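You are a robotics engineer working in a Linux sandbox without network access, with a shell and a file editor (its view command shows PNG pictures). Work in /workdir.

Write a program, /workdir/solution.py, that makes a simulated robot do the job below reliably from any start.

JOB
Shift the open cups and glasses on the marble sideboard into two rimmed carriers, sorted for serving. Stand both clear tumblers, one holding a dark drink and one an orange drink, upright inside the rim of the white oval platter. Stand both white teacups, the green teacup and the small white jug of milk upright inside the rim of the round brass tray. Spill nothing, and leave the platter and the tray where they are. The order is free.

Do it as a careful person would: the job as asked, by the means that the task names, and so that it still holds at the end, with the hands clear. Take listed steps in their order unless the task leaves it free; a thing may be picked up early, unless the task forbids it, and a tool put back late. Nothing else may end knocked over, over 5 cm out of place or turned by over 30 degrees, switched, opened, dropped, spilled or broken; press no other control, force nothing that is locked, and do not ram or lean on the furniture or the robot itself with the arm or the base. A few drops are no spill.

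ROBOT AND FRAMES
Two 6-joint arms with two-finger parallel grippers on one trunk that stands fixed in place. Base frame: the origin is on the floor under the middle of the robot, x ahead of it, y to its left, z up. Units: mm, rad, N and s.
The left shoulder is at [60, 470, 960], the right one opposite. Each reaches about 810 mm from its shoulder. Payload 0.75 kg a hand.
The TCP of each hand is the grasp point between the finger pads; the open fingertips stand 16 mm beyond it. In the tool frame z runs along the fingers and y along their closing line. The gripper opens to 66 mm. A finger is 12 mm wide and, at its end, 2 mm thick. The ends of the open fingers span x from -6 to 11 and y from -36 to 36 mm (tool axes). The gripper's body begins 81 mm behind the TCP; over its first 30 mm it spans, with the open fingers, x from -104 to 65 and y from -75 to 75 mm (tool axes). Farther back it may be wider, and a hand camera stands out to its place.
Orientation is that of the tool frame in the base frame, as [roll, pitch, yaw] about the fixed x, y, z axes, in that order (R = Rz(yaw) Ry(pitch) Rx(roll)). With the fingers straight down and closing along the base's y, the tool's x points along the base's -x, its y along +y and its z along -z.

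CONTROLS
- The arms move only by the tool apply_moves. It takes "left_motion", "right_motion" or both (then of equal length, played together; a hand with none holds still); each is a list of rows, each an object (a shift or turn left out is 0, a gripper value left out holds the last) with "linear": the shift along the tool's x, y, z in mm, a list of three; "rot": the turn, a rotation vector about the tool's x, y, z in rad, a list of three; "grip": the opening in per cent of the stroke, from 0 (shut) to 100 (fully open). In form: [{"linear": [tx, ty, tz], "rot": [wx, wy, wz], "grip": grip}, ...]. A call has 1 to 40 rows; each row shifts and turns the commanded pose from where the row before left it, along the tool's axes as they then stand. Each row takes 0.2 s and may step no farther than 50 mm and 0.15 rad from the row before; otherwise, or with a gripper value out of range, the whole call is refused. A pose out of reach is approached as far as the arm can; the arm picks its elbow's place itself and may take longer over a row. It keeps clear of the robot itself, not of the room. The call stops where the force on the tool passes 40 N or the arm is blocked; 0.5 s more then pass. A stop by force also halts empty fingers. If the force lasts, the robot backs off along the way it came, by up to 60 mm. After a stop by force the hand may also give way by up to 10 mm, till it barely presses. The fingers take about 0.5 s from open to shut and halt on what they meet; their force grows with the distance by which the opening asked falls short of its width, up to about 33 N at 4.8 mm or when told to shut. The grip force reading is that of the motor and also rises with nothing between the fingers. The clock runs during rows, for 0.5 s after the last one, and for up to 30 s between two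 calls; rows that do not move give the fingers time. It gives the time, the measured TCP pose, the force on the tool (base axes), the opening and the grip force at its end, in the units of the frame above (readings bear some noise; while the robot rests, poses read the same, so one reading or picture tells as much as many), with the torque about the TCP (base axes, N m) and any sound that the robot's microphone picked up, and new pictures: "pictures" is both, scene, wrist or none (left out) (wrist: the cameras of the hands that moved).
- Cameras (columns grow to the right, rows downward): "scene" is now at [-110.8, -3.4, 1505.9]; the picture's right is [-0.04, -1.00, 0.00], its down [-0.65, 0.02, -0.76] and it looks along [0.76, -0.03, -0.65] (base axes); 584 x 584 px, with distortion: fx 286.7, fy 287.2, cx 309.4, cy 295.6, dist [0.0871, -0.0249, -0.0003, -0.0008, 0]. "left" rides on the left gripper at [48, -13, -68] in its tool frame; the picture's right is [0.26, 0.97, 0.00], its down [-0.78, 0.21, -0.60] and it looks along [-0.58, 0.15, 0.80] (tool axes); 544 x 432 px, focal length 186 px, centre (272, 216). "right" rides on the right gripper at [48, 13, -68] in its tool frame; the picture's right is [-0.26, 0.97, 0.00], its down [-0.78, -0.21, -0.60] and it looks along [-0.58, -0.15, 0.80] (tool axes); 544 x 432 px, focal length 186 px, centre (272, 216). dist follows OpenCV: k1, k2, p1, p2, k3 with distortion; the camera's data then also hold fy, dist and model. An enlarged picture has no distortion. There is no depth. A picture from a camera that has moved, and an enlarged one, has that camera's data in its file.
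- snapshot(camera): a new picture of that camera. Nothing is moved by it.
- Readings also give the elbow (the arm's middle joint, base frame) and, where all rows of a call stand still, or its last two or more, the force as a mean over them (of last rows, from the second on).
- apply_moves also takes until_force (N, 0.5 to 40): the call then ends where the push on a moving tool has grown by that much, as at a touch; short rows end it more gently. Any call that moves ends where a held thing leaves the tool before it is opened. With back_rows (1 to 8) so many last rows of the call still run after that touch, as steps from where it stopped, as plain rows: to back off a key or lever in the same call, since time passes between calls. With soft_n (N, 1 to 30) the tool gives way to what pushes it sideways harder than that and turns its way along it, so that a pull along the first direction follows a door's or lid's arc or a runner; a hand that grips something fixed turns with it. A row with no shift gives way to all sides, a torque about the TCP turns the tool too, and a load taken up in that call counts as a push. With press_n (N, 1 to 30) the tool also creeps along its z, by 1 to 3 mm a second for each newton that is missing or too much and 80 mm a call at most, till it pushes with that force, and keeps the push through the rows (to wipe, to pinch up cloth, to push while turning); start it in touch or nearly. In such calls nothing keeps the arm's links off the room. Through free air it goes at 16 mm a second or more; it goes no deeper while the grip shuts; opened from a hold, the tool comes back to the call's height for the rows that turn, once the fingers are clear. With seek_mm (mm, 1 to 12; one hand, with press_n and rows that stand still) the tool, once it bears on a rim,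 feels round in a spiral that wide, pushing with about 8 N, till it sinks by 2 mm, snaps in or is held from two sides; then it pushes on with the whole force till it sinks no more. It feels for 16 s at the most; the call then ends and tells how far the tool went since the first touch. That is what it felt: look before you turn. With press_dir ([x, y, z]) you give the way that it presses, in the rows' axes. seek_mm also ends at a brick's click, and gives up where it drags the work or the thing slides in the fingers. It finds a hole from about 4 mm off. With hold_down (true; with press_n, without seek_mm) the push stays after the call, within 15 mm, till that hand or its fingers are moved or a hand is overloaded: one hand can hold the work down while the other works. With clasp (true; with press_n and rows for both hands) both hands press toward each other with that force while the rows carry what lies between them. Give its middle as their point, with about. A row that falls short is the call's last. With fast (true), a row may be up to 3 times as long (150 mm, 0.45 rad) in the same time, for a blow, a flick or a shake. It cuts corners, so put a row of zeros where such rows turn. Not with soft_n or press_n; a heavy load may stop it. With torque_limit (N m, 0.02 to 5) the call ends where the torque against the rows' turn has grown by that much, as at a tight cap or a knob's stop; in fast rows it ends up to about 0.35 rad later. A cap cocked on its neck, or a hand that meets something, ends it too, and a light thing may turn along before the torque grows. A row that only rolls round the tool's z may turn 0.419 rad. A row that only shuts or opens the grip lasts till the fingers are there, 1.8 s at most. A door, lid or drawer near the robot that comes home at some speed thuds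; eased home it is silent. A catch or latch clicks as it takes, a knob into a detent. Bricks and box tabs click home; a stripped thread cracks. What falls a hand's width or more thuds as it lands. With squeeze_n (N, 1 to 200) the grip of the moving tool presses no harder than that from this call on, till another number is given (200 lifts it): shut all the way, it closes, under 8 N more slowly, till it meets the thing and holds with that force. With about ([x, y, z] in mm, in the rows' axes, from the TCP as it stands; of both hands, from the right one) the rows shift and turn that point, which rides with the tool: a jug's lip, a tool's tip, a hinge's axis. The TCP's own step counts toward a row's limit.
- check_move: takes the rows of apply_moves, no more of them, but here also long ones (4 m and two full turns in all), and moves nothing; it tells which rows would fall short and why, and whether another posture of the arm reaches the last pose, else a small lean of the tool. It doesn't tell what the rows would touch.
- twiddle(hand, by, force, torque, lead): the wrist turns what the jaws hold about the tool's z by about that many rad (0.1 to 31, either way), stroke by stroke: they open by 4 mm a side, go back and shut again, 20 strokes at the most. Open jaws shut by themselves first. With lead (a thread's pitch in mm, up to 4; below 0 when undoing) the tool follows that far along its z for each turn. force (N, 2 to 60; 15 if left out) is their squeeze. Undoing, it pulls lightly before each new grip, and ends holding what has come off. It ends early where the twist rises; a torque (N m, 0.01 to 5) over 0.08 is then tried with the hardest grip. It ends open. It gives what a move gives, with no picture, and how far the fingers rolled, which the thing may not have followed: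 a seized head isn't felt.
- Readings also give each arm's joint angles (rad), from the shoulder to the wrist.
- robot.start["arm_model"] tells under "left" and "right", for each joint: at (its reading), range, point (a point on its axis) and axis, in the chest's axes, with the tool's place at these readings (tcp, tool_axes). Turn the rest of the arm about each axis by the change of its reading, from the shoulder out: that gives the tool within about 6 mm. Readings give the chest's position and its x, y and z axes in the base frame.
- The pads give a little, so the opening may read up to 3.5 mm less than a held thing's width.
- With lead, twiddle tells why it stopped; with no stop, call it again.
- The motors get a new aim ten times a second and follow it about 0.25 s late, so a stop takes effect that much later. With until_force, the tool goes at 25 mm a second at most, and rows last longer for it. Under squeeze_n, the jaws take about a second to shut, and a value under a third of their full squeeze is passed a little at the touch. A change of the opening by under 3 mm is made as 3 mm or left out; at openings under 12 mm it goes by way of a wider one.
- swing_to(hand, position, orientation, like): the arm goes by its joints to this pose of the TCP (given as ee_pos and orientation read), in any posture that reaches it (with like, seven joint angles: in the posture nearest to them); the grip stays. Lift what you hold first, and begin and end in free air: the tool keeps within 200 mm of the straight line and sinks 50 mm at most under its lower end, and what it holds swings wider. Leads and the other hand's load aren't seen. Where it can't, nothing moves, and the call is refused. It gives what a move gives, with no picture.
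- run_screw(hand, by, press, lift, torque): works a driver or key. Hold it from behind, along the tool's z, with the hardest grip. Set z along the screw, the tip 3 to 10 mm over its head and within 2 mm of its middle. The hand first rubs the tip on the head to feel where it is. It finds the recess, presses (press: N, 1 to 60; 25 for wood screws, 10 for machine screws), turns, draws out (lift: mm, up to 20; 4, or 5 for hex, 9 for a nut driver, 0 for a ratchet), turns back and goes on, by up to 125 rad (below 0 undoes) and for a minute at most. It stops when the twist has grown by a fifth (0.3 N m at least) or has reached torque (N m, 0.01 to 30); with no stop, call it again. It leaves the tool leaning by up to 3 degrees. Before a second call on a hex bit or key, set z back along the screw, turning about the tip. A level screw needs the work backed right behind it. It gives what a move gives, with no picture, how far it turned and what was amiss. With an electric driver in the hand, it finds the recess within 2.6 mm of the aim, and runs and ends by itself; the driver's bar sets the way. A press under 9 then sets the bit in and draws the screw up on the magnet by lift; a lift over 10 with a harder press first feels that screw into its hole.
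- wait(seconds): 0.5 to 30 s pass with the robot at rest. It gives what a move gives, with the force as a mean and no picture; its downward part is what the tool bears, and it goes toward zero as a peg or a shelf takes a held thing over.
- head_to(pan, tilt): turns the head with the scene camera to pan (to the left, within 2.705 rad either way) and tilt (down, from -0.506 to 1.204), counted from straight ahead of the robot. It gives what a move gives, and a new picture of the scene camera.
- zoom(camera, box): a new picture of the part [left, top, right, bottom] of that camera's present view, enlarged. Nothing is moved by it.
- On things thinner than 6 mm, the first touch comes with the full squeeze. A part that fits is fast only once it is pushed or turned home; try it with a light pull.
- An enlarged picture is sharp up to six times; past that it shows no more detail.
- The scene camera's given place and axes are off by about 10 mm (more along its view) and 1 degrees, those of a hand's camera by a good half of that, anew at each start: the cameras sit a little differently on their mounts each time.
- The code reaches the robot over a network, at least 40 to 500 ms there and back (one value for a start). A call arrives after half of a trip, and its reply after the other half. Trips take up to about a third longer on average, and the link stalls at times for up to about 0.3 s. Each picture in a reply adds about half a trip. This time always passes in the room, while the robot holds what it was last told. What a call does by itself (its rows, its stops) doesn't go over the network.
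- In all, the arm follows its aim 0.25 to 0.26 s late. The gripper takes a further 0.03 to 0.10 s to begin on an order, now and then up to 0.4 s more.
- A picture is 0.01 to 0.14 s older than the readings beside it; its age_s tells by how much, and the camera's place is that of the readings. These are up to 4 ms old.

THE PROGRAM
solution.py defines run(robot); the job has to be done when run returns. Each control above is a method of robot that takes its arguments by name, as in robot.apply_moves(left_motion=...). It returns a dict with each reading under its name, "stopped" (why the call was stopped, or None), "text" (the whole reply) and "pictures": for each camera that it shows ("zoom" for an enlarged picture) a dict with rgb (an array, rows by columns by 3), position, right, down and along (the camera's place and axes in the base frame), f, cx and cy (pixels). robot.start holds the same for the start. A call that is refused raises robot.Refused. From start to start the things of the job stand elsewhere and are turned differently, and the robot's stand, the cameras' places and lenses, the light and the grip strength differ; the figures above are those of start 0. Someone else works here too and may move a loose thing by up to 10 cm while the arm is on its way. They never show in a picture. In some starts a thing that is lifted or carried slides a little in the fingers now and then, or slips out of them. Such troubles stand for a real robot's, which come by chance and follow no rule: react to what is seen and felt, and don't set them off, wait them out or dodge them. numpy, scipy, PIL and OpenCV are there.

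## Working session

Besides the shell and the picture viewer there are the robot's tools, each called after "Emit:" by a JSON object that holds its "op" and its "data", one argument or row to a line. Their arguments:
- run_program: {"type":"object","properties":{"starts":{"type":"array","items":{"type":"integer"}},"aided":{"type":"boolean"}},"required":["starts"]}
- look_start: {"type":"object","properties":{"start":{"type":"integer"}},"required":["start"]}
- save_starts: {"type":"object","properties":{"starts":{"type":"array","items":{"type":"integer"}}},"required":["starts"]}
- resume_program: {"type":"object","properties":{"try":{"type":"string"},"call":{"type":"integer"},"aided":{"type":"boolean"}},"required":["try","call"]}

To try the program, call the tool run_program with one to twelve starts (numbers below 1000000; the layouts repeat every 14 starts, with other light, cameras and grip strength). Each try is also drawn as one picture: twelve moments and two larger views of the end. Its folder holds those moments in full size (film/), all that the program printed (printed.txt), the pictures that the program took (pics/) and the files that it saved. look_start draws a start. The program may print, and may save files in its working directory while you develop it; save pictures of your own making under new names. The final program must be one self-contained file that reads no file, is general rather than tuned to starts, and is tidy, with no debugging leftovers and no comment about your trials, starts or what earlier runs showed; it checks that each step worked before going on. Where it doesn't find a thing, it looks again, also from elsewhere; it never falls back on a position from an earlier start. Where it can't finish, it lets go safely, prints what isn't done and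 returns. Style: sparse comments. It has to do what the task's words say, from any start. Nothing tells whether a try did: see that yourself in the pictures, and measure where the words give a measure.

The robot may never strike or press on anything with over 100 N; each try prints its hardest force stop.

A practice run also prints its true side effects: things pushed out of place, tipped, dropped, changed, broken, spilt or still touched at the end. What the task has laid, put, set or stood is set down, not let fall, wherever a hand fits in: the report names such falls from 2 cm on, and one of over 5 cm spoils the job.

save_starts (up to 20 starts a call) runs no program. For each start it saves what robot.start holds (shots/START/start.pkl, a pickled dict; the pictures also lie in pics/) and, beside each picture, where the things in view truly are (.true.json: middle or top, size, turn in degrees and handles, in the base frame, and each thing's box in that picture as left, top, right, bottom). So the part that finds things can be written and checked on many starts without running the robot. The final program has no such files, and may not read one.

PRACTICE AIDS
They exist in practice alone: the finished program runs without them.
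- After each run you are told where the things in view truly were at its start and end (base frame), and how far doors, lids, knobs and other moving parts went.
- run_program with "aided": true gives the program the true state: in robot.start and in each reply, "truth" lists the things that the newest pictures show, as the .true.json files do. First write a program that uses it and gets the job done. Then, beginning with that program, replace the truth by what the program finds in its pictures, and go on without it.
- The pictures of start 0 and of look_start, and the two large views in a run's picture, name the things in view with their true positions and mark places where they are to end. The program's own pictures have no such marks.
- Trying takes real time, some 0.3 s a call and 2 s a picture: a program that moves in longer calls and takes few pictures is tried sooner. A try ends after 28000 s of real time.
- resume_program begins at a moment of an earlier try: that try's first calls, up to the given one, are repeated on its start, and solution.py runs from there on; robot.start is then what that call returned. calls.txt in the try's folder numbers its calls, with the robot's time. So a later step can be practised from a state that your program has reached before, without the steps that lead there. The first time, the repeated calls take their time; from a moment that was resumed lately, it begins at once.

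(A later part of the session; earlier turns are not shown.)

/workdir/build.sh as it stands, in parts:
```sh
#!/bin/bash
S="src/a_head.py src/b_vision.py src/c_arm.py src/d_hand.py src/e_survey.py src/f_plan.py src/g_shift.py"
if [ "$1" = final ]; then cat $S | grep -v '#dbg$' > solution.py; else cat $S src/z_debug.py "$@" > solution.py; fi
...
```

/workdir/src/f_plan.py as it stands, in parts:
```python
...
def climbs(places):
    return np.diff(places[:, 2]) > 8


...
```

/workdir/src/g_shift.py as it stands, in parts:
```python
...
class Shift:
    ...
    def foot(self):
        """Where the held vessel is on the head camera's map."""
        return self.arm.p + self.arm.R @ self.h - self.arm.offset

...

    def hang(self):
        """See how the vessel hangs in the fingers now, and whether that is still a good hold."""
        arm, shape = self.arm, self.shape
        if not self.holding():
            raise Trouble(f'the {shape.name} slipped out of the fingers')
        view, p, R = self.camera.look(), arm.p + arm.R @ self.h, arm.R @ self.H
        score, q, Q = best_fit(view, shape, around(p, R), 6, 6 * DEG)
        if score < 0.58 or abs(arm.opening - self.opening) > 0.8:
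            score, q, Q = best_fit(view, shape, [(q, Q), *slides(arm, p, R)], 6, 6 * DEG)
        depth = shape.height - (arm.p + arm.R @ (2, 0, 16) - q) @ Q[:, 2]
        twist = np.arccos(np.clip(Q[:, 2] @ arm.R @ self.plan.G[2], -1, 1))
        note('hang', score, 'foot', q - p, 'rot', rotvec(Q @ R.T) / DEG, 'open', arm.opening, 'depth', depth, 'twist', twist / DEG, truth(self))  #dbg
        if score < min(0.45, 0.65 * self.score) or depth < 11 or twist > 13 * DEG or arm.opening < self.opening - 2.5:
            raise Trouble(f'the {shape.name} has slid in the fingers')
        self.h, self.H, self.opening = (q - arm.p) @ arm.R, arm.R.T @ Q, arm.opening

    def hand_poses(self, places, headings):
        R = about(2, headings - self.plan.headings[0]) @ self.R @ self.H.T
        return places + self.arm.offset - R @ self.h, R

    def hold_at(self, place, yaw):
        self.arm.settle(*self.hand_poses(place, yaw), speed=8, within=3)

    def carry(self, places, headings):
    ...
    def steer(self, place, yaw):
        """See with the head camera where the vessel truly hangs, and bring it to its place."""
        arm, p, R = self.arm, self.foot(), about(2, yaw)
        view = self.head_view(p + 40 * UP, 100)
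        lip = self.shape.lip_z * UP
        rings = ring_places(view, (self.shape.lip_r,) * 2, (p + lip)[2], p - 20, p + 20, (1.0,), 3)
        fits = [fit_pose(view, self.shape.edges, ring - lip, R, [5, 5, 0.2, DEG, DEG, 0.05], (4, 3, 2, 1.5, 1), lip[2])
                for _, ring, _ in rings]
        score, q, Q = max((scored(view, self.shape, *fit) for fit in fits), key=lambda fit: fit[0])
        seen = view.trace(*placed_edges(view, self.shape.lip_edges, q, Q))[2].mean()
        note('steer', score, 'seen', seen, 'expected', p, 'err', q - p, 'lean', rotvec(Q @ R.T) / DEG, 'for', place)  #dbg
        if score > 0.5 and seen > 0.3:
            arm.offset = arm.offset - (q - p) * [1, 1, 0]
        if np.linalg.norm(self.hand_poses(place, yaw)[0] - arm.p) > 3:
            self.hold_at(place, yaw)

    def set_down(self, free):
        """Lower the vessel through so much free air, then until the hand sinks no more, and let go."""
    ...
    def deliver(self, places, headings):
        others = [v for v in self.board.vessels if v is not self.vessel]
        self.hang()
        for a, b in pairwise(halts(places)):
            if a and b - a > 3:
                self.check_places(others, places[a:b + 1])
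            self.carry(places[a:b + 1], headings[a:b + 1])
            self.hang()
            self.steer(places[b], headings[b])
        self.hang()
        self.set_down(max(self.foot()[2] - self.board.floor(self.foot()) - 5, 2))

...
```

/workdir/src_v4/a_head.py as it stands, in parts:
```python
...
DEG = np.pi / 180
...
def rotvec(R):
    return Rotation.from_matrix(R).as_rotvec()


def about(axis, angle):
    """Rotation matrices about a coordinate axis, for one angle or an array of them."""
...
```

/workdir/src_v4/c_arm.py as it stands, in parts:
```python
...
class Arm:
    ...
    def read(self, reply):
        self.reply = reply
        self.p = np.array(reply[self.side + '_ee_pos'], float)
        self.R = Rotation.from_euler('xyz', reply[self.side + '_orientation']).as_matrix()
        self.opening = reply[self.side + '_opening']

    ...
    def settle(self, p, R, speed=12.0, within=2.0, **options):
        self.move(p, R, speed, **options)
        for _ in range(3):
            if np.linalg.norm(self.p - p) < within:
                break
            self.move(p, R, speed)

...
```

```bash
cd /workdir && cat > /tmp/t.py <<'EOF'
import re
s = open('src/g_shift.py').read()
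def rep(a, b):
    global s
    assert s.count(a) == 1, (a, s.count(a))
    s = s.replace(a, b)
rep('''    def hang(self):
        """See how the vessel hangs in the fingers now, and whether that is still a good hold."""
''', '''    def hang(self, strict=False):
        """See how the vessel hangs in the fingers, and whether that is a good hold; strict asks for a full one."""
''')
rep('''        if score < min(0.45, 0.65 * self.score) or depth < 11 or twist > 13 * DEG or arm.opening < self.opening - 2.5:
''', '''        shallow = depth < 11 or strict and depth < self.plan.depth - 7
        if score < min(0.45, 0.65 * self.score) or shallow or twist > 13 * DEG or arm.opening < self.opening - 2.5:
''')
rep('''        self.arm.settle(*self.hand_poses(place, yaw), speed=8, within=3)
''', '''        """Bring the vessel upright to a place."""
        arm, (p, R) = self.arm, self.hand_poses(place, yaw)
        if np.linalg.norm(p - arm.p) > 3 or np.linalg.norm(rotvec(R @ arm.R.T)) > 2.5 * DEG:
            arm.settle(p, R, speed=8, within=3)
''')
rep('''        arm, p, R = self.arm, self.foot(), about(2, yaw)
''', '''        self.hold_at(place, yaw)
        arm, p, R = self.arm, self.foot(), about(2, yaw)
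''')
rep('''        if np.linalg.norm(self.hand_poses(place, yaw)[0] - arm.p) > 3:
            self.hold_at(place, yaw)
''', '''            self.hold_at(place, yaw)
''')
rep('''        others = [v for v in self.board.vessels if v is not self.vessel]
        self.hang()
''', '''        others, first_climb = [v for v in self.board.vessels if v is not self.vessel], climbs(places).argmax()
        self.hang(strict=True)
''')
rep('''            self.hang()
            self.steer(''', '''            self.hang(strict=b <= first_climb)
            self.steer(''')
open('src/g_shift.py', 'w').write(s)
EOF
python3 - < /tmp/t.py && ./build.sh && sed -n 95,175p src/g_shift.py; ls runs | tail -3; cat lg.sh tr.sh
```

```text
1486 solution.py
        self.sight(6)
        for _ in range(3):
            arm.settle(*self.station(0), speed=8, within=1.5)
            self.sight(4)
            note('miss', (self.station(0)[0] - arm.p) @ arm.R)  #dbg
            if np.all(np.abs((self.station(0)[0] - arm.p) @ arm.R) < (4, 2.5, 3.5)):
                break
        self.h, self.H = (self.p - arm.p) @ arm.R, arm.R.T @ self.R
        arm.offset = self.p - self.vessel.p
        arm.grip(0)
        note('shut', arm.opening, arm.reply[arm.side + '_gripper_force'])  #dbg
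        arm.load, self.opening = KILOS[self.shape], arm.opening
        if not self.holding():
            raise Trouble(f'the fingers did not shut on the wall of the {self.shape.name}')

    def hang(self, strict=False):
        """See how the vessel hangs in the fingers, and whether that is a good hold; strict asks for a full one."""
        arm, shape = self.arm, self.shape
        if not self.holding():
            raise Trouble(f'the {shape.name} slipped out of the fingers')
        view, p, R = self.camera.look(), arm.p + arm.R @ self.h, arm.R @ self.H
        score, q, Q = best_fit(view, shape, around(p, R), 6, 6 * DEG)
        if score < 0.58 or abs(arm.opening - self.opening) > 0.8:
            score, q, Q = best_fit(view, shape, [(q, Q), *slides(arm, p, R)], 6, 6 * DEG)
        depth = shape.height - (arm.p + arm.R @ (2, 0, 16) - q) @ Q[:, 2]
        twist = np.arccos(np.clip(Q[:, 2] @ arm.R @ self.plan.G[2], -1, 1))
        note('hang', score, 'foot', q - p, 'rot', rotvec(Q @ R.T) / DEG, 'open', arm.opening, 'depth', depth, 'twist', twist / DEG, truth(self))  #dbg
        shallow = depth < 11 or strict and depth < self.plan.depth - 7
        if score < min(0.45, 0.65 * self.score) or shallow or twist > 13 * DEG or arm.opening < self.opening - 2.5:
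            raise Trouble(f'the {shape.name} has slid in the fingers')
        self.h, self.H, self.opening = (q - arm.p) @ arm.R, arm.R.T @ Q, arm.opening

    def hand_poses(self, places, headings):
        R = about(2, headings - self.plan.headings[0]) @ self.R @ self.H.T
        return places + self.arm.offset - R @ self.h, R

    def hold_at(self, place, yaw):
        """Bring the vessel upright to a place."""
        arm, (p, R) = self.arm, self.hand_poses(place, yaw)
        if np.linalg.norm(p - arm.p) > 3 or np.linalg.norm(rotvec(R @ arm.R.T)) > 2.5 * DEG:
            arm.settle(p, R, speed=8, within=3)

    def carry(self, places, headings):
        path = eased(np.c_[places, headings], [22, 22, 10, 0.08])
        self.arm.follow(*self.hand_poses(path[:, :3], path[:, 3]))

    def steer(self, place, yaw):
        """See with the head camera where the vessel truly hangs, and bring it to its place."""
        self.hold_at(place, yaw)
        arm, p, R = self.arm, self.foot(), about(2, yaw)
        view = self.head_view(p + 40 * UP, 100)
        lip = self.shape.lip_z * UP
        rings = ring_places(view, (self.shape.lip_r,) * 2, (p + lip)[2], p - 20, p + 20, (1.0,), 3)
        fits = [fit_pose(view, self.shape.edges, ring - lip, R, [5, 5, 0.2, DEG, DEG, 0.05], (4, 3, 2, 1.5, 1), lip[2])
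                for _, ring, _ in rings]
        score, q, Q = max((scored(view, self.shape, *fit) for fit in fits), key=lambda fit: fit[0])
        seen = view.trace(*placed_edges(view, self.shape.lip_edges, q, Q))[2].mean()
        note('steer', score, 'seen', seen, 'expected', p, 'err', q - p, 'lean', rotvec(Q @ R.T) / DEG, 'for', place)  #dbg
        if score > 0.5 and seen > 0.3:
            arm.offset = arm.offset - (q - p) * [1, 1, 0]
            self.hold_at(place, yaw)

    def set_down(self, free):
        """Lower the vessel through so much free air, then until the hand sinks no more, and let go."""
        arm, stalls = self.arm, 0
        goal = arm.p - free * UP
        for _ in range(3):
            if attempt(lambda: arm.move(goal, arm.R, speed=6, learn=False)):
                break
        while stalls < 3 and self.holding() and self.foot()[2] > TOP - 25:
            z = arm.p[2]
            stopped = not attempt(lambda: arm.nudge(-3.5 * UP))
            note('down', self.foot(), arm.p[2] - z, arm.reply[arm.side + '_force'])  #dbg
            if stopped:
                attempt(lambda: arm.move(np.r_[goal[:2], z - 2], arm.R, speed=6, learn=False))
            stalls = stalls + 1 if stopped or z - arm.p[2] < 1.2 else 0
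            if stalls == 2 and arm.reply[arm.side + '_force'][2] > 8:
                break
        place = np.r_[self.foot()[:2], self.board.floor(self.foot())]
        self.vessel.put(place, heading(arm.R @ self.H) - heading(self.R))
        attempt(lambda: arm.nudge(5 * UP))
022_start84
022_start85
022_start87
#!/bin/bash
# lg.sh run pattern before after
sed 's/np.float64//g; s/array//g; s/  */ /g; s/\[ /[/g' runs/$1/log.txt | sed -E 's/ q \[.*way \[[^]]*\]//' | grep -B$3 -A$4 -E "$2" | cut -c1-${5:-200}
#!/bin/bash
# tr.sh run [before] [pattern]
sed 's/np.float64//g; s/array//g; s/  */ /g; s/\[ /[/g; s/ \]/]/g' runs/$1/log.txt | grep -E "^(${3:-PLAN|shut|hang|TROUBLE|hover})" | sed -E "s/\('TRUE', //; s/ cost [0-9.]+//; s/ phi [-0-9.]+//" | grep -B${2:-4} -A${4:-0} TROUBLE | cut -c1-170
```

Emit:
{"op": "run_program", "data": {
  "starts": [88,89,90,91,92,93,94,95,96,97,98,99]
}}

```text
start 88: the program ran to its end; ended at 785 s after 438 calls; force stops 0; side effects: none; picture: runs/023_start88/film.png
truly, at the start (base frame, mm): tumbler middle [555.0, -324.0, 976.0], turned 42.0 degrees; platter top [535.0, -110.0, 936.0], turned 0.0 degrees; tumbler middle [410.0, -290.0, 976.0], turned -90.0 degrees; teacup middle [394.0, -406.0, 961.0], turned -95.0 degrees; brass tray top [520.0, 190.0, 933.0], turned -90.0 degrees; teacup middle [379.0, 436.0, 961.0], turned -89.0 degrees; teacup middle [530.0, 442.0, 961.0], turned 90.0 degrees; milk jug middle [464.0, 651.0, 980.0], turned -172.0 degrees; candle drawer ring middle [352.0, -595.0, 832.0], turned to 0.0 degrees (shut 0.0, open 120.0); brass tray middle [520.0, 190.0, 943.0], turned -90.0 degrees; drawer key middle [365.0, 140.0, 842.0], turned to -0.0 degrees (shut 0.0, open 90.0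); silk daisy middle [547.0, 457.0, 1181.0], turned -90.0 degrees; silk marigold middle [588.0, 419.0, 1181.0], turned -90.0 degrees; silk marigold middle [570.0, 444.0, 1212.0], turned -90.0 degrees; silk marigold middle [546.0, 509.0, 1181.0], turned -90.0 degrees; silk marigold middle [609.0, 408.0, 1205.0], turned -90.0 degrees
truly, at the end (base frame, mm): tumbler middle [586.0, -110.0, 982.0], turned 60.0 degrees; tumbler middle [489.0, -109.0, 982.0], turned -88.0 degrees; teacup middle [478.0, 111.0, 965.0], turned 22.0 degrees; brass tray top [520.0, 190.0, 933.0], turned -90.0 degrees; teacup middle [607.0, 140.0, 965.0], turned -136.0 degrees; teacup middle [579.0, 286.0, 965.0], turned 19.0 degrees; milk jug middle [447.0, 262.0, 984.0], turned 90.0 degrees; candle drawer ring middle [352.0, -595.0, 832.0], turned to 0.0 degrees (shut 0.0, open 120.0); silk marigold middle [551.0, 581.0, 1183.0], turned -90.0 degrees; silk marigold middle [546.0, 509.0, 1181.0], turned -90.0 degrees; silk marigold middle [545.0, 536.0, 1219.0], turned -90.0 degrees; silk daisy middle [547.0, 457.0, 1181.0], turned -90.0 degrees; silver drawer ring middle [352.0, 435.0, 832.0], turned to 0.0 degrees (shut 0.0, open 120.0); silk marigold middle [572.0, 587.0, 1217.0], turned -90.0 degrees; silk marigold middle [583.0, 614.0, 1183.0], turned -90.0 degrees; linen drawer ring middle [352.0, 895.0, 832.0], turned to 0.0 degrees (shut 0.0, open 120.0)
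truly, parts that move: candle drawer ring turns from 0 (shut) to 120 (open) degrees: 0 at the start, 0 to 0 on the way, 0 at the end; drawer key turns from 0 (shut) to 90 (open) degrees: -0 at the start, -0 to -0 on the way, -0 at the end; candle drawer slides from 0 (shut) to 400 (open) mm: 0 at the start, 0 to 0 on the way, 0 at the end; silver drawer ring turns from 0 (shut) to 120 (open) degrees: 0 at the start, 0 to 0 on the way, 0 at the end; linen drawer ring turns from 0 (shut) to 120 (open) degrees: 0 at the start, 0 to 0 on the way, 0 at the end; silver drawer slides from 0 (shut) to 400 (open) mm: 0 at the start, 0 to 0 on the way, 0 at the end; silver drawer ring turns from 0 (shut) to 120 (open) degrees: 0 at the start, 0 to 0 on the way, 0 at the end; silver drawer ring turns from 0 (shut) to 120 (open) degrees: 0 at the start, 0 to 0 on the way, 0 at the end
Trouble: the right arm was stopped: stopped in row 6 (right hand): the held thing left the tool; the commanded pose is now the measured one.
The tumbler is not in the hand; it may have dropped or spilt.
All six vessels stand on their carriers.

start 89: the program ran to its end; ended at 842 s after 488 calls; force stops 0; side effects: none; picture: runs/023_start89/film.png
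truly, at the start (base frame, mm): tumbler middle [519.0, -414.0, 976.0], turned 161.0 degrees; platter top [535.0, -210.0, 936.0], turned 0.0 degrees; tumbler middle [410.0, -390.0, 976.0], turned -90.0 degrees; teacup middle [546.0, -619.0, 961.0], turned -51.0 degrees; brass tray top [520.0, 90.0, 933.0], turned -90.0 degrees; teacup middle [385.0, 357.0, 961.0], turned 104.0 degrees; teacup middle [530.0, 342.0, 961.0], turned 90.0 degrees; milk jug middle [389.0, 567.0, 980.0], turned 65.0 degrees; drawer key middle [365.0, 40.0, 842.0], turned to -0.0 degrees (shut 0.0, open 90.0); brass tray middle [520.0, 90.0, 943.0], turned -90.0 degrees; silver drawer ring middle [352.0, -235.0, 832.0], turned to 0.0 degrees (shut 0.0, open 120.0); serving platter middle [535.0, -210.0, 944.0], turned 0.0 degrees; silk daisy middle [547.0, 357.0, 1181.0], turned -90.0 degrees; silk marigold middle [588.0, 319.0, 1181.0], turned -90.0 degrees; silk marigold middle [570.0, 344.0, 1212.0], turned -90.0 degrees; silk marigold middle [609.0, 308.0, 1205.0], turned -90.0 degrees
truly, at the end (base frame, mm): tumbler middle [588.0, -209.0, 982.0], turned 168.0 degrees; platter top [535.0, -210.0, 936.0], turned 0.0 degrees; tumbler middle [486.0, -209.0, 982.0], turned -68.0 degrees; teacup middle [527.0, 1.0, 965.0], turned 19.0 degrees; teacup middle [634.0, 104.0, 965.0], turned 51.0 degrees; teacup middle [534.0, 193.0, 965.0], turned 22.0 degrees; milk jug middle [446.0, 99.0, 984.0], turned -2.0 degrees; candle drawer ring middle [352.0, -695.0, 832.0], turned to 0.0 degrees (shut 0.0, open 120.0); linen drawer ring middle [352.0, 795.0, 832.0], turned to 0.0 degrees (shut 0.0, open 120.0); silk marigold middle [551.0, 481.0, 1183.0], turned -90.0 degrees; silk marigold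 middle [546.0, 409.0, 1181.0], turned -90.0 degrees; silk marigold middle [583.0, 514.0, 1183.0], turned -90.0 degrees; silk marigold middle [545.0, 436.0, 1219.0], turned -90.0 degrees; silk marigold middle [572.0, 487.0, 1217.0], turned -90.0 degrees
truly, parts that move: drawer key turns from 0 (shut) to 90 (open) degrees: -0 at the start, -0 to -0 on the way, -0 at the end; silver drawer ring turns from 0 (shut) to 120 (open) degrees: 0 at the start, 0 to 0 on the way, 0 at the end; linen drawer ring turns from 0 (shut) to 120 (open) degrees: 0 at the start, 0 to 0 on the way, 0 at the end; candle drawer ring turns from 0 (shut) to 120 (open) degrees: 0 at the start, 0 to 0 on the way, 0 at the end; silver drawer slides from 0 (shut) to 400 (open) mm: 0 at the start, 0 to 0 on the way, 0 at the end; candle drawer slides from 0 (shut) to 400 (open) mm: 0 at the start, 0 to 0 on the way, 0 at the end
Trouble: the tumbler has slid in the fingers.
Trouble: the tumbler has slid in the fingers.
All six vessels stand on their carriers.

start 90: the program ran to its end; ended at 808 s after 447 calls; force stops 0; side effects: none; picture: runs/023_start90/film.png
truly, at the start (base frame, mm): tumbler middle [566.0, -489.0, 976.0], turned 89.0 degrees; platter top [535.0, -210.0, 936.0], turned 0.0 degrees; tumbler middle [382.0, -408.0, 976.0], turned 175.0 degrees; teacup middle [396.0, -633.0, 961.0], turned 30.0 degrees; brass tray top [520.0, 90.0, 933.0], turned -90.0 degrees; teacup middle [398.0, 332.0, 961.0], turned 29.0 degrees; teacup middle [530.0, 342.0, 961.0], turned 90.0 degrees; milk jug middle [453.0, 531.0, 980.0], turned 90.0 degrees; candle drawer ring middle [352.0, -695.0, 832.0], turned to 0.0 degrees (shut 0.0, open 120.0); drawer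 key middle [365.0, 40.0, 842.0], turned to -0.0 degrees (shut 0.0, open 90.0); brass tray middle [520.0, 90.0, 943.0], turned -90.0 degrees; silk daisy middle [547.0, 357.0, 1181.0], turned -90.0 degrees; silk marigold middle [588.0, 319.0, 1181.0], turned -90.0 degrees; silk marigold middle [570.0, 344.0, 1212.0], turned -90.0 degrees; silk marigold middle [546.0, 409.0, 1181.0], turned -90.0 degrees; silk marigold middle [609.0, 308.0, 1205.0], turned -90.0 degrees
truly, at the end (base frame, mm): tumbler middle [486.0, -209.0, 982.0], turned 117.0 degrees; platter top [535.0, -210.0, 936.0], turned 0.0 degrees; tumbler middle [598.0, -212.0, 982.0], turned 153.0 degrees; teacup middle [525.0, 8.0, 965.0], turned 105.0 degrees; brass tray top [520.0, 90.0, 933.0], turned -90.0 degrees; teacup middle [615.0, 89.0, 965.0], turned -31.0 degrees; teacup middle [441.0, 89.0, 965.0], turned 17.0 degrees; milk jug middle [478.0, 181.0, 984.0], turned 162.0 degrees; candle drawer ring middle [352.0, -695.0, 832.0], turned to 0.0 degrees (shut 0.0, open 120.0); linen drawer ring middle [352.0, 795.0, 832.0], turned to 0.0 degrees (shut 0.0, open 120.0); silk marigold middle [551.0, 481.0, 1183.0], turned -90.0 degrees; silk marigold middle [546.0, 409.0, 1181.0], turned -90.0 degrees; silk marigold middle [583.0, 514.0, 1183.0], turned -90.0 degrees; silk marigold middle [545.0, 436.0, 1219.0], turned -90.0 degrees; silk marigold middle [572.0, 487.0, 1217.0], turned -90.0 degrees
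truly, parts that move: candle drawer ring turns from 0 (shut) to 120 (open) degrees: 0 at the start, 0 to 0 on the way, 0 at the end; drawer key turns from 0 (shut) to 90 (open) degrees: -0 at the start, -0 to -0 on the way, -0 at the end; silver drawer ring turns from 0 (shut) to 120 (open) degrees: 0 at the start, 0 to 0 on the way, 0 at the end; linen drawer ring turns from 0 (shut) to 120 (open) degrees: 0 at the start, 0 to 0 on the way, 0 at the end; candle drawer slides from 0 (shut) to 400 (open) mm: 0 at the start, 0 to 0 on the way, 0 at the end; silver drawer slides from 0 (shut) to 400 (open) mm: 0 at the start, 0 to 0 on the way, 0 at the end
Trouble: the tumbler has slid in the fingers.
All six vessels stand on their carriers.

start 91: the program ran to its end; ended at 639 s after 392 calls; force stops 0; side effects: none; picture: runs/023_start91/film.png
truly, at the start (base frame, mm): tumbler middle [512.0, -317.0, 976.0], turned 104.0 degrees; platter top [435.0, -110.0, 936.0], turned 0.0 degrees; tumbler middle [298.0, -334.0, 976.0], turned -56.0 degrees; teacup middle [310.0, -526.0, 961.0], turned -110.0 degrees; brass tray top [438.0, 196.0, 933.0], turned -179.0 degrees; teacup middle [310.0, 442.0, 961.0], turned 90.0 degrees; teacup middle [430.0, 442.0, 961.0], turned 90.0 degrees; milk jug middle [342.0, 607.0, 980.0], turned -118.0 degrees; brass tray middle [438.0, 196.0, 943.0], turned -179.0 degrees; silk marigold middle [488.0, 419.0, 1181.0], turned -90.0 degrees; silk daisy middle [447.0, 457.0, 1181.0], turned -90.0 degrees; silk marigold middle [584.0, -377.0, 1182.0], turned -90.0 degrees; silk marigold middle [509.0, 408.0, 1205.0], turned -90.0 degrees; silk marigold middle [470.0, 444.0, 1212.0], turned -90.0 degrees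; silk marigold middle [579.0, -324.0, 1181.0], turned -90.0 degrees; silk marigold middle [578.0, -350.0, 1208.0], turned -90.0 degrees
truly, at the end (base frame, mm): tumbler middle [383.0, -108.0, 982.0], turned 126.0 degrees; tumbler middle [482.0, -106.0, 982.0], turned -50.0 degrees; teacup middle [412.0, 117.0, 965.0], turned 32.0 degrees; brass tray top [438.0, 196.0, 933.0], turned -179.0 degrees; teacup middle [530.0, 169.0, 965.0], turned 79.0 degrees; teacup middle [496.0, 293.0, 965.0], turned 17.0 degrees; milk jug middle [342.0, 239.0, 984.0], turned -156.0 degrees; silk marigold middle [451.0, 581.0, 1183.0], turned -90.0 degrees; silk marigold middle [446.0, 509.0, 1181.0], turned -90.0 degrees; silk marigold middle [445.0, 536.0, 1219.0], turned -90.0 degrees; silk marigold middle [483.0, 614.0, 1183.0], turned -90.0 degrees; candle drawer ring middle [252.0, -595.0, 832.0], turned to 0.0 degrees (shut 0.0, open 120.0); silk daisy middle [447.0, 457.0, 1181.0], turned -90.0 degrees; silk marigold middle [472.0, 587.0, 1217.0], turned -90.0 degrees; silver drawer ring middle [252.0, 435.0, 832.0], turned to 0.0 degrees (shut 0.0, open 120.0); silk marigold middle [467.0, 485.0, 1241.0], turned -90.0 degrees
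truly, parts that move: candle drawer ring turns from 0 (shut) to 120 (open) degrees: 0 at the start, 0 to 0 on the way, 0 at the end; silver drawer ring turns from 0 (shut) to 120 (open) degrees: 0 at the start, 0 to 0 on the way, 0 at the end; drawer key turns from 0 (shut) to 90 (open) degrees: -0 at the start, -0 to -0 on the way, -0 at the end; silver drawer slides from 0 (shut) to 400 (open) mm: 0 at the start, 0 to 0 on the way, 0 at the end; candle drawer slides from 0 (shut) to 400 (open) mm: 0 at the start, 0 to 0 on the way, 0 at the end
All six vessels stand on their carriers.

start 92: the program ran to its end; ended at 580 s after 390 calls; force stops 0; side effects: none; picture: runs/023_start92/film.png
truly, at the start (base frame, mm): tumbler middle [516.0, -344.0, 976.0], turned 93.0 degrees; platter top [535.0, -110.0, 936.0], turned 0.0 degrees; tumbler middle [385.0, -336.0, 976.0], turned -88.0 degrees; teacup middle [467.0, -498.0, 961.0], turned 38.0 degrees; brass tray top [520.0, 190.0, 933.0], turned -90.0 degrees; teacup middle [410.0, 442.0, 961.0], turned 90.0 degrees; teacup middle [530.0, 442.0, 961.0], turned 90.0 degrees; milk jug middle [529.0, 707.0, 980.0], turned 4.0 degrees; brass tray middle [520.0, 190.0, 943.0], turned -90.0 degrees; drawer key middle [365.0, 140.0, 842.0], turned to -0.0 degrees (shut 0.0, open 90.0); silver drawer ring middle [352.0, -135.0, 832.0], turned to 0.0 degrees (shut 0.0, open 120.0); serving platter middle [535.0, -110.0, 944.0], turned 0.0 degrees; silk daisy middle [547.0, 457.0, 1181.0], turned -90.0 degrees; silk marigold middle [588.0, 419.0, 1181.0], turned -90.0 degrees; silk marigold middle [570.0, 444.0, 1212.0], turned -90.0 degrees; silk marigold middle [609.0, 408.0, 1205.0],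 turned -90.0 degrees
truly, at the end (base frame, mm): tumbler middle [482.0, -108.0, 982.0], turned 105.0 degrees; platter top [535.0, -110.0, 936.0], turned 0.0 degrees; tumbler middle [584.0, -112.0, 982.0], turned -70.0 degrees; teacup middle [468.0, 110.0, 965.0], turned 144.0 degrees; brass tray top [520.0, 190.0, 933.0], turned -90.0 degrees; teacup middle [617.0, 161.0, 965.0], turned 63.0 degrees; teacup middle [572.0, 281.0, 965.0], turned 17.0 degrees; milk jug middle [449.0, 219.0, 984.0], turned -39.0 degrees; candle drawer ring middle [352.0, -595.0, 832.0], turned to 0.0 degrees (shut 0.0, open 120.0); silk marigold middle [551.0, 581.0, 1183.0], turned -90.0 degrees; silk marigold middle [546.0, 509.0, 1181.0], turned -90.0 degrees; silk marigold middle [545.0, 536.0, 1219.0], turned -90.0 degrees; silk daisy middle [547.0, 457.0, 1181.0], turned -90.0 degrees; silver drawer ring middle [352.0, 435.0, 832.0], turned to 0.0 degrees (shut 0.0, open 120.0); silk marigold middle [583.0, 614.0, 1183.0], turned -90.0 degrees; silk marigold middle [572.0, 587.0, 1217.0], turned -90.0 degrees
truly, parts that move: drawer key turns from 0 (shut) to 90 (open) degrees: -0 at the start, -0 to -0 on the way, -0 at the end; silver drawer ring turns from 0 (shut) to 120 (open) degrees: 0 at the start, 0 to 0 on the way, 0 at the end; silver drawer ring turns from 0 (shut) to 120 (open) degrees: 0 at the start, 0 to 0 on the way, 0 at the end; silver drawer ring turns from 0 (shut) to 120 (open) degrees: 0 at the start, 0 to 0 on the way, 0 at the end; candle drawer ring turns from 0 (shut) to 120 (open) degrees: 0 at the start, 0 to 0 on the way, 0 at the end; silver drawer slides from 0 (shut) to 400 (open) mm: 0 at the start, 0 to 0 on the way, 0 at the end; candle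 drawer slides from 0 (shut) to 400 (open) mm: 0 at the start, 0 to 0 on the way, 0 at the end; linen drawer ring turns from 0 (shut) to 120 (open) degrees: 0 at the start, 0 to 0 on the way, 0 at the end
All six vessels stand on their carriers.

start 93: the program ran to its end; ended at 814 s after 400 calls; force stops 0; side effects: none; picture: runs/023_start93/film.png
truly, at the start (base frame, mm): tumbler middle [534.0, -350.0, 976.0], turned 98.0 degrees; platter top [485.0, -160.0, 936.0], turned 0.0 degrees; tumbler middle [358.0, -350.0, 976.0], turned -156.0 degrees; teacup middle [511.0, -552.0, 961.0], turned -84.0 degrees; brass tray top [470.0, 140.0, 933.0], turned -90.0 degrees; teacup middle [349.0, 397.0, 961.0], turned -145.0 degrees; teacup middle [480.0, 392.0, 961.0], turned 90.0 degrees; milk jug middle [353.0, 616.0, 980.0], turned 95.0 degrees; brass tray middle [470.0, 140.0, 943.0], turned -90.0 degrees; silk daisy middle [497.0, 407.0, 1181.0], turned -90.0 degrees; silk marigold middle [538.0, 369.0, 1181.0], turned -90.0 degrees; silk marigold middle [520.0, 394.0, 1212.0], turned -90.0 degrees; candle drawer ring middle [302.0, -645.0, 832.0], turned to 0.0 degrees (shut 0.0, open 120.0); silk marigold middle [559.0, 358.0, 1205.0], turned -90.0 degrees; drawer key middle [315.0, 90.0, 842.0], turned to -0.0 degrees (shut 0.0, open 90.0); silk marigold middle [496.0, 459.0, 1181.0], turned -90.0 degrees
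truly, at the end (base frame, mm): tumbler middle [430.0, -160.0, 982.0], turned 120.0 degrees; tumbler middle [535.0, -161.0, 982.0], turned -144.0 degrees; teacup middle [448.0, 54.0, 965.0], turned 10.0 degrees; brass tray top [470.0, 140.0, 933.0], turned -90.0 degrees; teacup middle [551.0, 112.0, 965.0], turned 161.0 degrees; teacup middle [515.0, 234.0, 965.0], turned 24.0 degrees; milk jug middle [400.0, 176.0, 984.0], turned 1.0 degrees; candle drawer ring middle [302.0, -645.0, 832.0], turned to 0.0 degrees (shut 0.0, open 120.0); silk marigold middle [501.0, 531.0, 1183.0], turned -90.0 degrees; silk marigold middle [496.0, 459.0, 1181.0], turned -90.0 degrees; silk marigold middle [495.0, 486.0, 1219.0], turned -90.0 degrees; silk marigold middle [533.0, 564.0, 1183.0], turned -90.0 degrees; silk marigold middle [522.0, 537.0, 1217.0], turned -90.0 degrees; linen drawer ring middle [302.0, 845.0, 832.0], turned to 0.0 degrees (shut 0.0, open 120.0); silk daisy middle [497.0, 407.0, 1181.0], turned -90.0 degrees; silver drawer ring middle [302.0, 385.0, 832.0], turned to 0.0 degrees (shut 0.0, open 120.0)
truly, parts that move: candle drawer ring turns from 0 (shut) to 120 (open) degrees: 0 at the start, 0 to 0 on the way, 0 at the end; drawer key turns from 0 (shut) to 90 (open) degrees: -0 at the start, -0 to -0 on the way, -0 at the end; linen drawer ring turns from 0 (shut) to 120 (open) degrees: 0 at the start, 0 to 0 on the way, 0 at the end; silver drawer ring turns from 0 (shut) to 120 (open) degrees: 0 at the start, 0 to 0 on the way, 0 at the end; silver drawer slides from 0 (shut) to 400 (open) mm: 0 at the start, 0 to 0 on the way, 0 at the end; candle drawer slides from 0 (shut) to 400 (open) mm: 0 at the start, 0 to 0 on the way, 0 at the end
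Trouble: the teacup is not seen under the fingers.
All six vessels stand on their carriers.

start 94: the program ran to its end; ended at 610 s after 383 calls; force stops 0; side effects: none; picture: runs/023_start94/film.png
truly, at the start (base frame, mm): tumbler middle [614.0, -449.0, 976.0], turned 66.0 degrees; platter top [535.0, -160.0, 936.0], turned 0.0 degrees; tumbler middle [395.0, -346.0, 976.0], turned 100.0 degrees; teacup middle [463.0, -557.0, 961.0], turned -86.0 degrees; brass tray top [520.0, 140.0, 933.0], turned -90.0 degrees; teacup middle [410.0, 392.0, 961.0], turned 90.0 degrees; teacup middle [530.0, 392.0, 961.0], turned 90.0 degrees; milk jug middle [488.0, 622.0, 980.0], turned 79.0 degrees; candle drawer ring middle [352.0, -645.0, 832.0], turned to 0.0 degrees (shut 0.0, open 120.0); drawer key middle [365.0, 90.0, 842.0], turned to -0.0 degrees (shut 0.0, open 90.0); brass tray middle [520.0, 140.0, 943.0], turned -90.0 degrees; silk daisy middle [547.0, 407.0, 1181.0], turned -90.0 degrees; silk marigold middle [588.0, 369.0, 1181.0], turned -90.0 degrees; silk marigold middle [570.0, 394.0, 1212.0], turned -90.0 degrees; silk marigold middle [609.0, 358.0, 1205.0], turned -90.0 degrees; silver drawer ring middle [352.0, 385.0, 832.0], turned to 0.0 degrees (shut 0.0, open 120.0)
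truly, at the end (base frame, mm): tumbler middle [489.0, -157.0, 982.0], turned 111.0 degrees; tumbler middle [592.0, -162.0, 982.0], turned 114.0 degrees; teacup middle [499.0, 55.0, 965.0], turned 16.0 degrees; brass tray top [520.0, 140.0, 933.0], turned -90.0 degrees; teacup middle [607.0, 121.0, 965.0], turned 81.0 degrees; teacup middle [571.0, 235.0, 965.0], turned 23.0 degrees; milk jug middle [440.0, 193.0, 984.0], turned 56.0 degrees; candle drawer ring middle [352.0, -645.0, 832.0], turned to 0.0 degrees (shut 0.0, open 120.0); silk marigold middle [551.0, 531.0, 1183.0], turned -90.0 degrees; silk marigold middle [546.0, 459.0, 1181.0], turned -90.0 degrees; linen drawer ring middle [352.0, 845.0, 832.0], turned to 0.0 degrees (shut 0.0, open 120.0); silk marigold middle [545.0, 486.0, 1219.0], turned -90.0 degrees; silk marigold middle [583.0, 564.0, 1183.0], turned -90.0 degrees; silk marigold middle [572.0, 537.0, 1217.0], turned -90.0 degrees; silk daisy middle [547.0, 407.0, 1181.0], turned -90.0 degrees; silver drawer ring middle [352.0, 385.0, 832.0], turned to 0.0 degrees (shut 0.0, open 120.0)
truly, parts that move: candle drawer ring turns from 0 (shut) to 120 (open) degrees: 0 at the start, 0 to 0 on the way, 0 at the end; drawer key turns from 0 (shut) to 90 (open) degrees: -0 at the start, -0 to -0 on the way, -0 at the end; silver drawer ring turns from 0 (shut) to 120 (open) degrees: 0 at the start, 0 to 0 on the way, 0 at the end; linen drawer ring turns from 0 (shut) to 120 (open) degrees: 0 at the start, 0 to 0 on the way, 0 at the end; candle drawer slides from 0 (shut) to 400 (open) mm: 0 at the start, 0 to 0 on the way, 0 at the end; silver drawer slides from 0 (shut) to 400 (open) mm: 0 at the start, 0 to 0 on the way, 0 at the end
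All six vessels stand on their carriers.

start 95: the program ran to its end; ended at 797 s after 424 calls; force stops 0; side effects: none; picture: runs/023_start95/film.png
truly, at the start (base frame, mm): tumbler middle [566.0, -396.0, 976.0], turned 2.0 degrees; platter top [535.0, -160.0, 936.0], turned 0.0 degrees; tumbler middle [424.0, -364.0, 976.0], turned 34.0 degrees; teacup middle [522.0, -522.0, 961.0], turned 84.0 degrees; brass tray top [520.0, 140.0, 933.0], turned -90.0 degrees; teacup middle [396.0, 387.0, 961.0], turned -109.0 degrees; teacup middle [530.0, 392.0, 961.0], turned 90.0 degrees; milk jug middle [435.0, 583.0, 980.0], turned 154.0 degrees; candle drawer ring middle [352.0, -645.0, 832.0], turned to 0.0 degrees (shut 0.0, open 120.0); drawer key middle [365.0, 90.0, 842.0], turned to -0.0 degrees (shut 0.0, open 90.0); brass tray middle [520.0, 140.0, 943.0], turned -90.0 degrees; silk daisy middle [547.0, 407.0, 1181.0], turned -90.0 degrees; silk marigold middle [588.0, 369.0, 1181.0], turned -90.0 degrees; silk marigold middle [570.0, 394.0, 1212.0], turned -90.0 degrees; silk marigold middle [609.0, 358.0, 1205.0], turned -90.0 degrees; serving platter middle [535.0, -160.0, 944.0], turned 0.0 degrees
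truly, at the end (base frame, mm): tumbler middle [485.0, -159.0, 982.0], turned 32.0 degrees; tumbler middle [583.0, -162.0, 982.0], turned 42.0 degrees; teacup middle [486.0, 58.0, 965.0], turned 149.0 degrees; brass tray top [520.0, 140.0, 933.0], turned -90.0 degrees; teacup middle [605.0, 109.0, 965.0], turned -107.0 degrees; teacup middle [547.0, 239.0, 965.0], turned 26.0 degrees; milk jug middle [430.0, 181.0, 984.0], turned 84.0 degrees; candle drawer ring middle [352.0, -645.0, 832.0], turned to 0.0 degrees (shut 0.0, open 120.0); silk marigold middle [551.0, 531.0, 1183.0], turned -90.0 degrees; silk marigold middle [546.0, 459.0, 1181.0], turned -90.0 degrees; linen drawer ring middle [352.0, 845.0, 832.0], turned to 0.0 degrees (shut 0.0, open 120.0); silk marigold middle [545.0, 486.0, 1219.0], turned -90.0 degrees; silk marigold middle [583.0, 564.0, 1183.0], turned -90.0 degrees; silk marigold middle [572.0, 537.0, 1217.0], turned -90.0 degrees; silk daisy middle [547.0, 407.0, 1181.0], turned -90.0 degrees; silver drawer ring middle [352.0, 385.0, 832.0], turned to 0.0 degrees (shut 0.0, open 120.0)
truly, parts that move: candle drawer ring turns from 0 (shut) to 120 (open) degrees: 0 at the start, 0 to 0 on the way, 0 at the end; drawer key turns from 0 (shut) to 90 (open) degrees: -0 at the start, -0 to -0 on the way, -0 at the end; linen drawer ring turns from 0 (shut) to 120 (open) degrees: 0 at the start, 0 to 0 on the way, 0 at the end; silver drawer ring turns from 0 (shut) to 120 (open) degrees: 0 at the start, 0 to 0 on the way, 0 at the end; candle drawer slides from 0 (shut) to 400 (open) mm: 0 at the start, 0 to 0 on the way, 0 at the end; silver drawer slides from 0 (shut) to 400 (open) mm: 0 at the start, 0 to 0 on the way, 0 at the end
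All six vessels stand on their carriers.

start 96: the program ran to its end; ended at 605 s after 385 calls; force stops 0; side effects: none; picture: runs/023_start96/film.png
truly, at the start (base frame, mm): tumbler middle [449.0, -464.0, 976.0], turned -84.0 degrees; platter top [435.0, -210.0, 936.0], turned 0.0 degrees; tumbler middle [336.0, -440.0, 976.0], turned 143.0 degrees; teacup middle [404.0, -588.0, 961.0], turned -149.0 degrees; brass tray top [420.0, 90.0, 933.0], turned -90.0 degrees; teacup middle [302.0, 349.0, 961.0], turned 149.0 degrees; teacup middle [430.0, 342.0, 961.0], turned 90.0 degrees; milk jug middle [304.0, 576.0, 980.0], turned 100.0 degrees; serving platter middle [435.0, -210.0, 944.0], turned 0.0 degrees; brass tray middle [420.0, 90.0, 943.0], turned -90.0 degrees; silk marigold middle [488.0, 319.0, 1181.0], turned -90.0 degrees; drawer key middle [265.0, 40.0, 842.0], turned to -0.0 degrees (shut 0.0, open 90.0); silk daisy middle [447.0, 357.0, 1181.0], turned -90.0 degrees; silk marigold middle [509.0, 308.0, 1205.0], turned -90.0 degrees; silver drawer ring middle [252.0, -235.0, 832.0], turned to 0.0 degrees (shut 0.0, open 120.0); silk marigold middle [470.0, 344.0, 1212.0], turned -90.0 degrees
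truly, at the end (base frame, mm): tumbler middle [387.0, -207.0, 982.0], turned -42.0 degrees; tumbler middle [490.0, -206.0, 982.0], turned 154.0 degrees; teacup middle [415.0, -10.0, 965.0], turned -134.0 degrees; brass tray top [420.0, 90.0, 933.0], turned -90.0 degrees; teacup middle [504.0, 104.0, 965.0], turned 164.0 degrees; teacup middle [340.0, 81.0, 965.0], turned -8.0 degrees; milk jug middle [432.0, 192.0, 984.0], turned 16.0 degrees; silk marigold middle [451.0, 481.0, 1183.0], turned -90.0 degrees; candle drawer ring middle [252.0, -695.0, 832.0], turned to 0.0 degrees (shut 0.0, open 120.0); silk marigold middle [483.0, 514.0, 1183.0], turned -90.0 degrees; linen drawer ring middle [252.0, 795.0, 832.0], turned to 0.0 degrees (shut 0.0, open 120.0); silk marigold middle [446.0, 409.0, 1181.0], turned -90.0 degrees; silk marigold middle [472.0, 487.0, 1217.0], turned -90.0 degrees; silk marigold middle [445.0, 436.0, 1219.0], turned -90.0 degrees; silk daisy middle [447.0, 357.0, 1181.0], turned -90.0 degrees; silk marigold middle [517.0, 517.0, 1213.0], turned -90.0 degrees
truly, parts that move: drawer key turns from 0 (shut) to 90 (open) degrees: -0 at the start, -0 to -0 on the way, -0 at the end; silver drawer ring turns from 0 (shut) to 120 (open) degrees: 0 at the start, 0 to 0 on the way, 0 at the end; linen drawer ring turns from 0 (shut) to 120 (open) degrees: 0 at the start, 0 to 0 on the way, 0 at the end; candle drawer ring turns from 0 (shut) to 120 (open) degrees: 0 at the start, 0 to 0 on the way, 0 at the end; candle drawer slides from 0 (shut) to 400 (open) mm: 0 at the start, 0 to 0 on the way, 0 at the end; silver drawer slides from 0 (shut) to 400 (open) mm: 0 at the start, 0 to 0 on the way, 0 at the end
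All six vessels stand on their carriers.

start 97: the program ran to its end; ended at 803 s after 371 calls; force stops 0; side effects: none; picture: runs/023_start97/film.png
truly, at the start (base frame, mm): tumbler middle [526.0, -481.0, 976.0], turned -56.0 degrees; platter top [485.0, -160.0, 936.0], turned 0.0 degrees; tumbler middle [328.0, -352.0, 976.0], turned 76.0 degrees; teacup middle [355.0, -539.0, 961.0], turned 20.0 degrees; brass tray top [470.0, 140.0, 933.0], turned -90.0 degrees; teacup middle [357.0, 466.0, 961.0], turned 91.0 degrees; teacup middle [480.0, 392.0, 961.0], turned 90.0 degrees; milk jug middle [347.0, 598.0, 980.0], turned 93.0 degrees; brass tray middle [470.0, 140.0, 943.0], turned -90.0 degrees; candle drawer ring middle [302.0, -645.0, 832.0], turned to 0.0 degrees (shut 0.0, open 120.0); drawer key middle [315.0, 90.0, 842.0], turned to -0.0 degrees (shut 0.0, open 90.0); silk daisy middle [497.0, 407.0, 1181.0], turned -90.0 degrees; silk marigold middle [538.0, 369.0, 1181.0], turned -90.0 degrees; silk marigold middle [520.0, 394.0, 1212.0], turned -90.0 degrees; silk marigold middle [559.0, 358.0, 1205.0], turned -90.0 degrees; silk marigold middle [496.0, 459.0, 1181.0], turned -90.0 degrees
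truly, at the end (base frame, mm): tumbler middle [433.0, -161.0, 982.0], turned -15.0 degrees; tumbler middle [541.0, -163.0, 982.0], turned 89.0 degrees; teacup middle [439.0, 64.0, 965.0], turned 94.0 degrees; brass tray top [470.0, 140.0, 933.0], turned -90.0 degrees; teacup middle [570.0, 118.0, 965.0], turned 60.0 degrees; teacup middle [531.0, 235.0, 965.0], turned 9.0 degrees; milk jug middle [409.0, 179.0, 984.0], turned -3.0 degrees; candle drawer ring middle [302.0, -645.0, 832.0], turned to 0.0 degrees (shut 0.0, open 120.0); silk marigold middle [501.0, 531.0, 1183.0], turned -90.0 degrees; silk marigold middle [496.0, 459.0, 1181.0], turned -90.0 degrees; silk marigold middle [495.0, 486.0, 1219.0], turned -90.0 degrees; silk marigold middle [533.0, 564.0, 1183.0], turned -90.0 degrees; silk marigold middle [522.0, 537.0, 1217.0], turned -90.0 degrees; linen drawer ring middle [302.0, 845.0, 832.0], turned to 0.0 degrees (shut 0.0, open 120.0); silk daisy middle [497.0, 407.0, 1181.0], turned -90.0 degrees; silver drawer ring middle [302.0, 385.0, 832.0], turned to 0.0 degrees (shut 0.0, open 120.0)
truly, parts that move: candle drawer ring turns from 0 (shut) to 120 (open) degrees: 0 at the start, 0 to 0 on the way, 0 at the end; drawer key turns from 0 (shut) to 90 (open) degrees: -0 at the start, -0 to -0 on the way, -0 at the end; linen drawer ring turns from 0 (shut) to 120 (open) degrees: 0 at the start, 0 to 0 on the way, 0 at the end; silver drawer ring turns from 0 (shut) to 120 (open) degrees: 0 at the start, 0 to 0 on the way, 0 at the end; silver drawer slides from 0 (shut) to 400 (open) mm: 0 at the start, 0 to 0 on the way, 0 at the end; candle drawer slides from 0 (shut) to 400 (open) mm: 0 at the start, 0 to 0 on the way, 0 at the end; silver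 drawer ring turns from 0 (shut) to 120 (open) degrees: 0 at the start, 0 to 0 on the way, 0 at the end; silver drawer ring turns from 0 (shut) to 120 (open) degrees: 0 at the start, 0 to 0 on the way, 0 at the end
All six vessels stand on their carriers.

start 98: the program ran to its end; ended at 692 s after 388 calls; force stops 0; side effects: none; picture: runs/023_start98/film.png
truly, at the start (base frame, mm): tumbler middle [588.0, -481.0, 976.0], turned 116.0 degrees; platter top [535.0, -210.0, 936.0], turned 0.0 degrees; tumbler middle [389.0, -412.0, 976.0], turned -61.0 degrees; teacup middle [423.0, -550.0, 961.0], turned 83.0 degrees; brass tray top [520.0, 90.0, 933.0], turned -90.0 degrees; teacup middle [389.0, 342.0, 961.0], turned 88.0 degrees; teacup middle [530.0, 342.0, 961.0], turned 90.0 degrees; milk jug middle [435.0, 552.0, 980.0], turned -101.0 degrees; candle drawer ring middle [352.0, -695.0, 832.0], turned to 0.0 degrees (shut 0.0, open 120.0); drawer key middle [365.0, 40.0, 842.0], turned to -0.0 degrees (shut 0.0, open 90.0); brass tray middle [520.0, 90.0, 943.0], turned -90.0 degrees; silk daisy middle [547.0, 357.0, 1181.0], turned -90.0 degrees; silk marigold middle [588.0, 319.0, 1181.0], turned -90.0 degrees; silk marigold middle [570.0, 344.0, 1212.0], turned -90.0 degrees; silk marigold middle [546.0, 409.0, 1181.0], turned -90.0 degrees; silver drawer ring middle [352.0, 335.0, 832.0], turned to 0.0 degrees (shut 0.0, open 120.0)
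truly, at the end (base frame, mm): tumbler middle [486.0, -208.0, 982.0], turned 159.0 degrees; tumbler middle [589.0, -212.0, 982.0], turned -40.0 degrees; teacup middle [507.0, -3.0, 965.0], turned 167.0 degrees; brass tray top [520.0, 90.0, 933.0], turned -90.0 degrees; teacup middle [616.0, 95.0, 965.0], turned 78.0 degrees; teacup middle [541.0, 194.0, 965.0], turned 32.0 degrees; milk jug middle [414.0, 86.0, 984.0], turned -113.0 degrees; candle drawer ring middle [352.0, -695.0, 832.0], turned to 0.0 degrees (shut 0.0, open 120.0); linen drawer ring middle [352.0, 795.0, 832.0], turned to 0.0 degrees (shut 0.0, open 120.0); silk marigold middle [551.0, 481.0, 1183.0], turned -90.0 degrees; silk marigold middle [546.0, 409.0, 1181.0], turned -90.0 degrees; silk marigold middle [583.0, 514.0, 1183.0], turned -90.0 degrees; silk marigold middle [545.0, 436.0, 1219.0], turned -90.0 degrees; silk marigold middle [572.0, 487.0, 1217.0], turned -90.0 degrees
truly, parts that move: candle drawer ring turns from 0 (shut) to 120 (open) degrees: 0 at the start, 0 to 0 on the way, 0 at the end; drawer key turns from 0 (shut) to 90 (open) degrees: -0 at the start, -0 to -0 on the way, -0 at the end; silver drawer ring turns from 0 (shut) to 120 (open) degrees: 0 at the start, 0 to 0 on the way, 0 at the end; linen drawer ring turns from 0 (shut) to 120 (open) degrees: 0 at the start, 0 to 0 on the way, 0 at the end; candle drawer slides from 0 (shut) to 400 (open) mm: 0 at the start, 0 to 0 on the way, 0 at the end; silver drawer slides from 0 (shut) to 400 (open) mm: 0 at the start, 0 to 0 on the way, 0 at the end
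All six vessels stand on their carriers.

start 99: the program ran to its end; ended at 591 s after 402 calls; force stops 0; side effects: none; picture: runs/023_start99/film.png
truly, at the start (base frame, mm): tumbler middle [482.0, -372.0, 976.0], turned 179.0 degrees; platter top [485.0, -160.0, 936.0], turned 0.0 degrees; tumbler middle [343.0, -428.0, 976.0], turned 170.0 degrees; teacup middle [469.0, -510.0, 961.0], turned 54.0 degrees; brass tray top [470.0, 140.0, 933.0], turned -90.0 degrees; teacup middle [336.0, 404.0, 961.0], turned -103.0 degrees; teacup middle [480.0, 392.0, 961.0], turned 90.0 degrees; milk jug middle [382.0, 603.0, 980.0], turned 131.0 degrees; brass tray middle [470.0, 140.0, 943.0], turned -90.0 degrees; silk daisy middle [497.0, 407.0, 1181.0], turned -90.0 degrees; silk marigold middle [538.0, 369.0, 1181.0], turned -90.0 degrees; silk marigold middle [520.0, 394.0, 1212.0], turned -90.0 degrees; candle drawer ring middle [302.0, -645.0, 832.0], turned to 0.0 degrees (shut 0.0, open 120.0); drawer key middle [315.0, 90.0, 842.0], turned to -0.0 degrees (shut 0.0, open 90.0); silk marigold middle [496.0, 459.0, 1181.0], turned -90.0 degrees; silk marigold middle [558.0, 388.0, 1237.0], turned -90.0 degrees
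truly, at the end (base frame, mm): tumbler middle [434.0, -160.0, 982.0], turned -166.0 degrees; tumbler middle [531.0, -155.0, 982.0], turned -172.0 degrees; teacup middle [438.0, 65.0, 965.0], turned 73.0 degrees; brass tray top [470.0, 140.0, 933.0], turned -90.0 degrees; teacup middle [558.0, 97.0, 965.0], turned -112.0 degrees; teacup middle [522.0, 240.0, 965.0], turned 28.0 degrees; milk jug middle [380.0, 205.0, 984.0], turned 92.0 degrees; silk marigold middle [501.0, 531.0, 1183.0], turned -90.0 degrees; candle drawer ring middle [302.0, -645.0, 832.0], turned to 0.0 degrees (shut 0.0, open 120.0); silk marigold middle [496.0, 459.0, 1181.0], turned -90.0 degrees; silk marigold middle [495.0, 486.0, 1219.0], turned -90.0 degrees; silk marigold middle [533.0, 564.0, 1183.0], turned -90.0 degrees; silk marigold middle [522.0, 537.0, 1217.0], turned -90.0 degrees; linen drawer ring middle [302.0, 845.0, 832.0], turned to 0.0 degrees (shut 0.0, open 120.0); silk daisy middle [497.0, 407.0, 1181.0], turned -90.0 degrees; silver drawer ring middle [302.0, 385.0, 832.0], turned to 0.0 degrees (shut 0.0, open 120.0)
truly, parts that move: candle drawer ring turns from 0 (shut) to 120 (open) degrees: 0 at the start, 0 to 0 on the way, 0 at the end; drawer key turns from 0 (shut) to 90 (open) degrees: -0 at the start, -0 to -0 on the way, -0 at the end; linen drawer ring turns from 0 (shut) to 120 (open) degrees: 0 at the start, 0 to 0 on the way, 0 at the end; silver drawer ring turns from 0 (shut) to 120 (open) degrees: 0 at the start, 0 to 0 on the way, 0 at the end; silver drawer slides from 0 (shut) to 400 (open) mm: 0 at the start, 0 to 0 on the way, 0 at the end; candle drawer slides from 0 (shut) to 400 (open) mm: 0 at the start, 0 to 0 on the way, 0 at the end
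All six vessels stand on their carriers.
```

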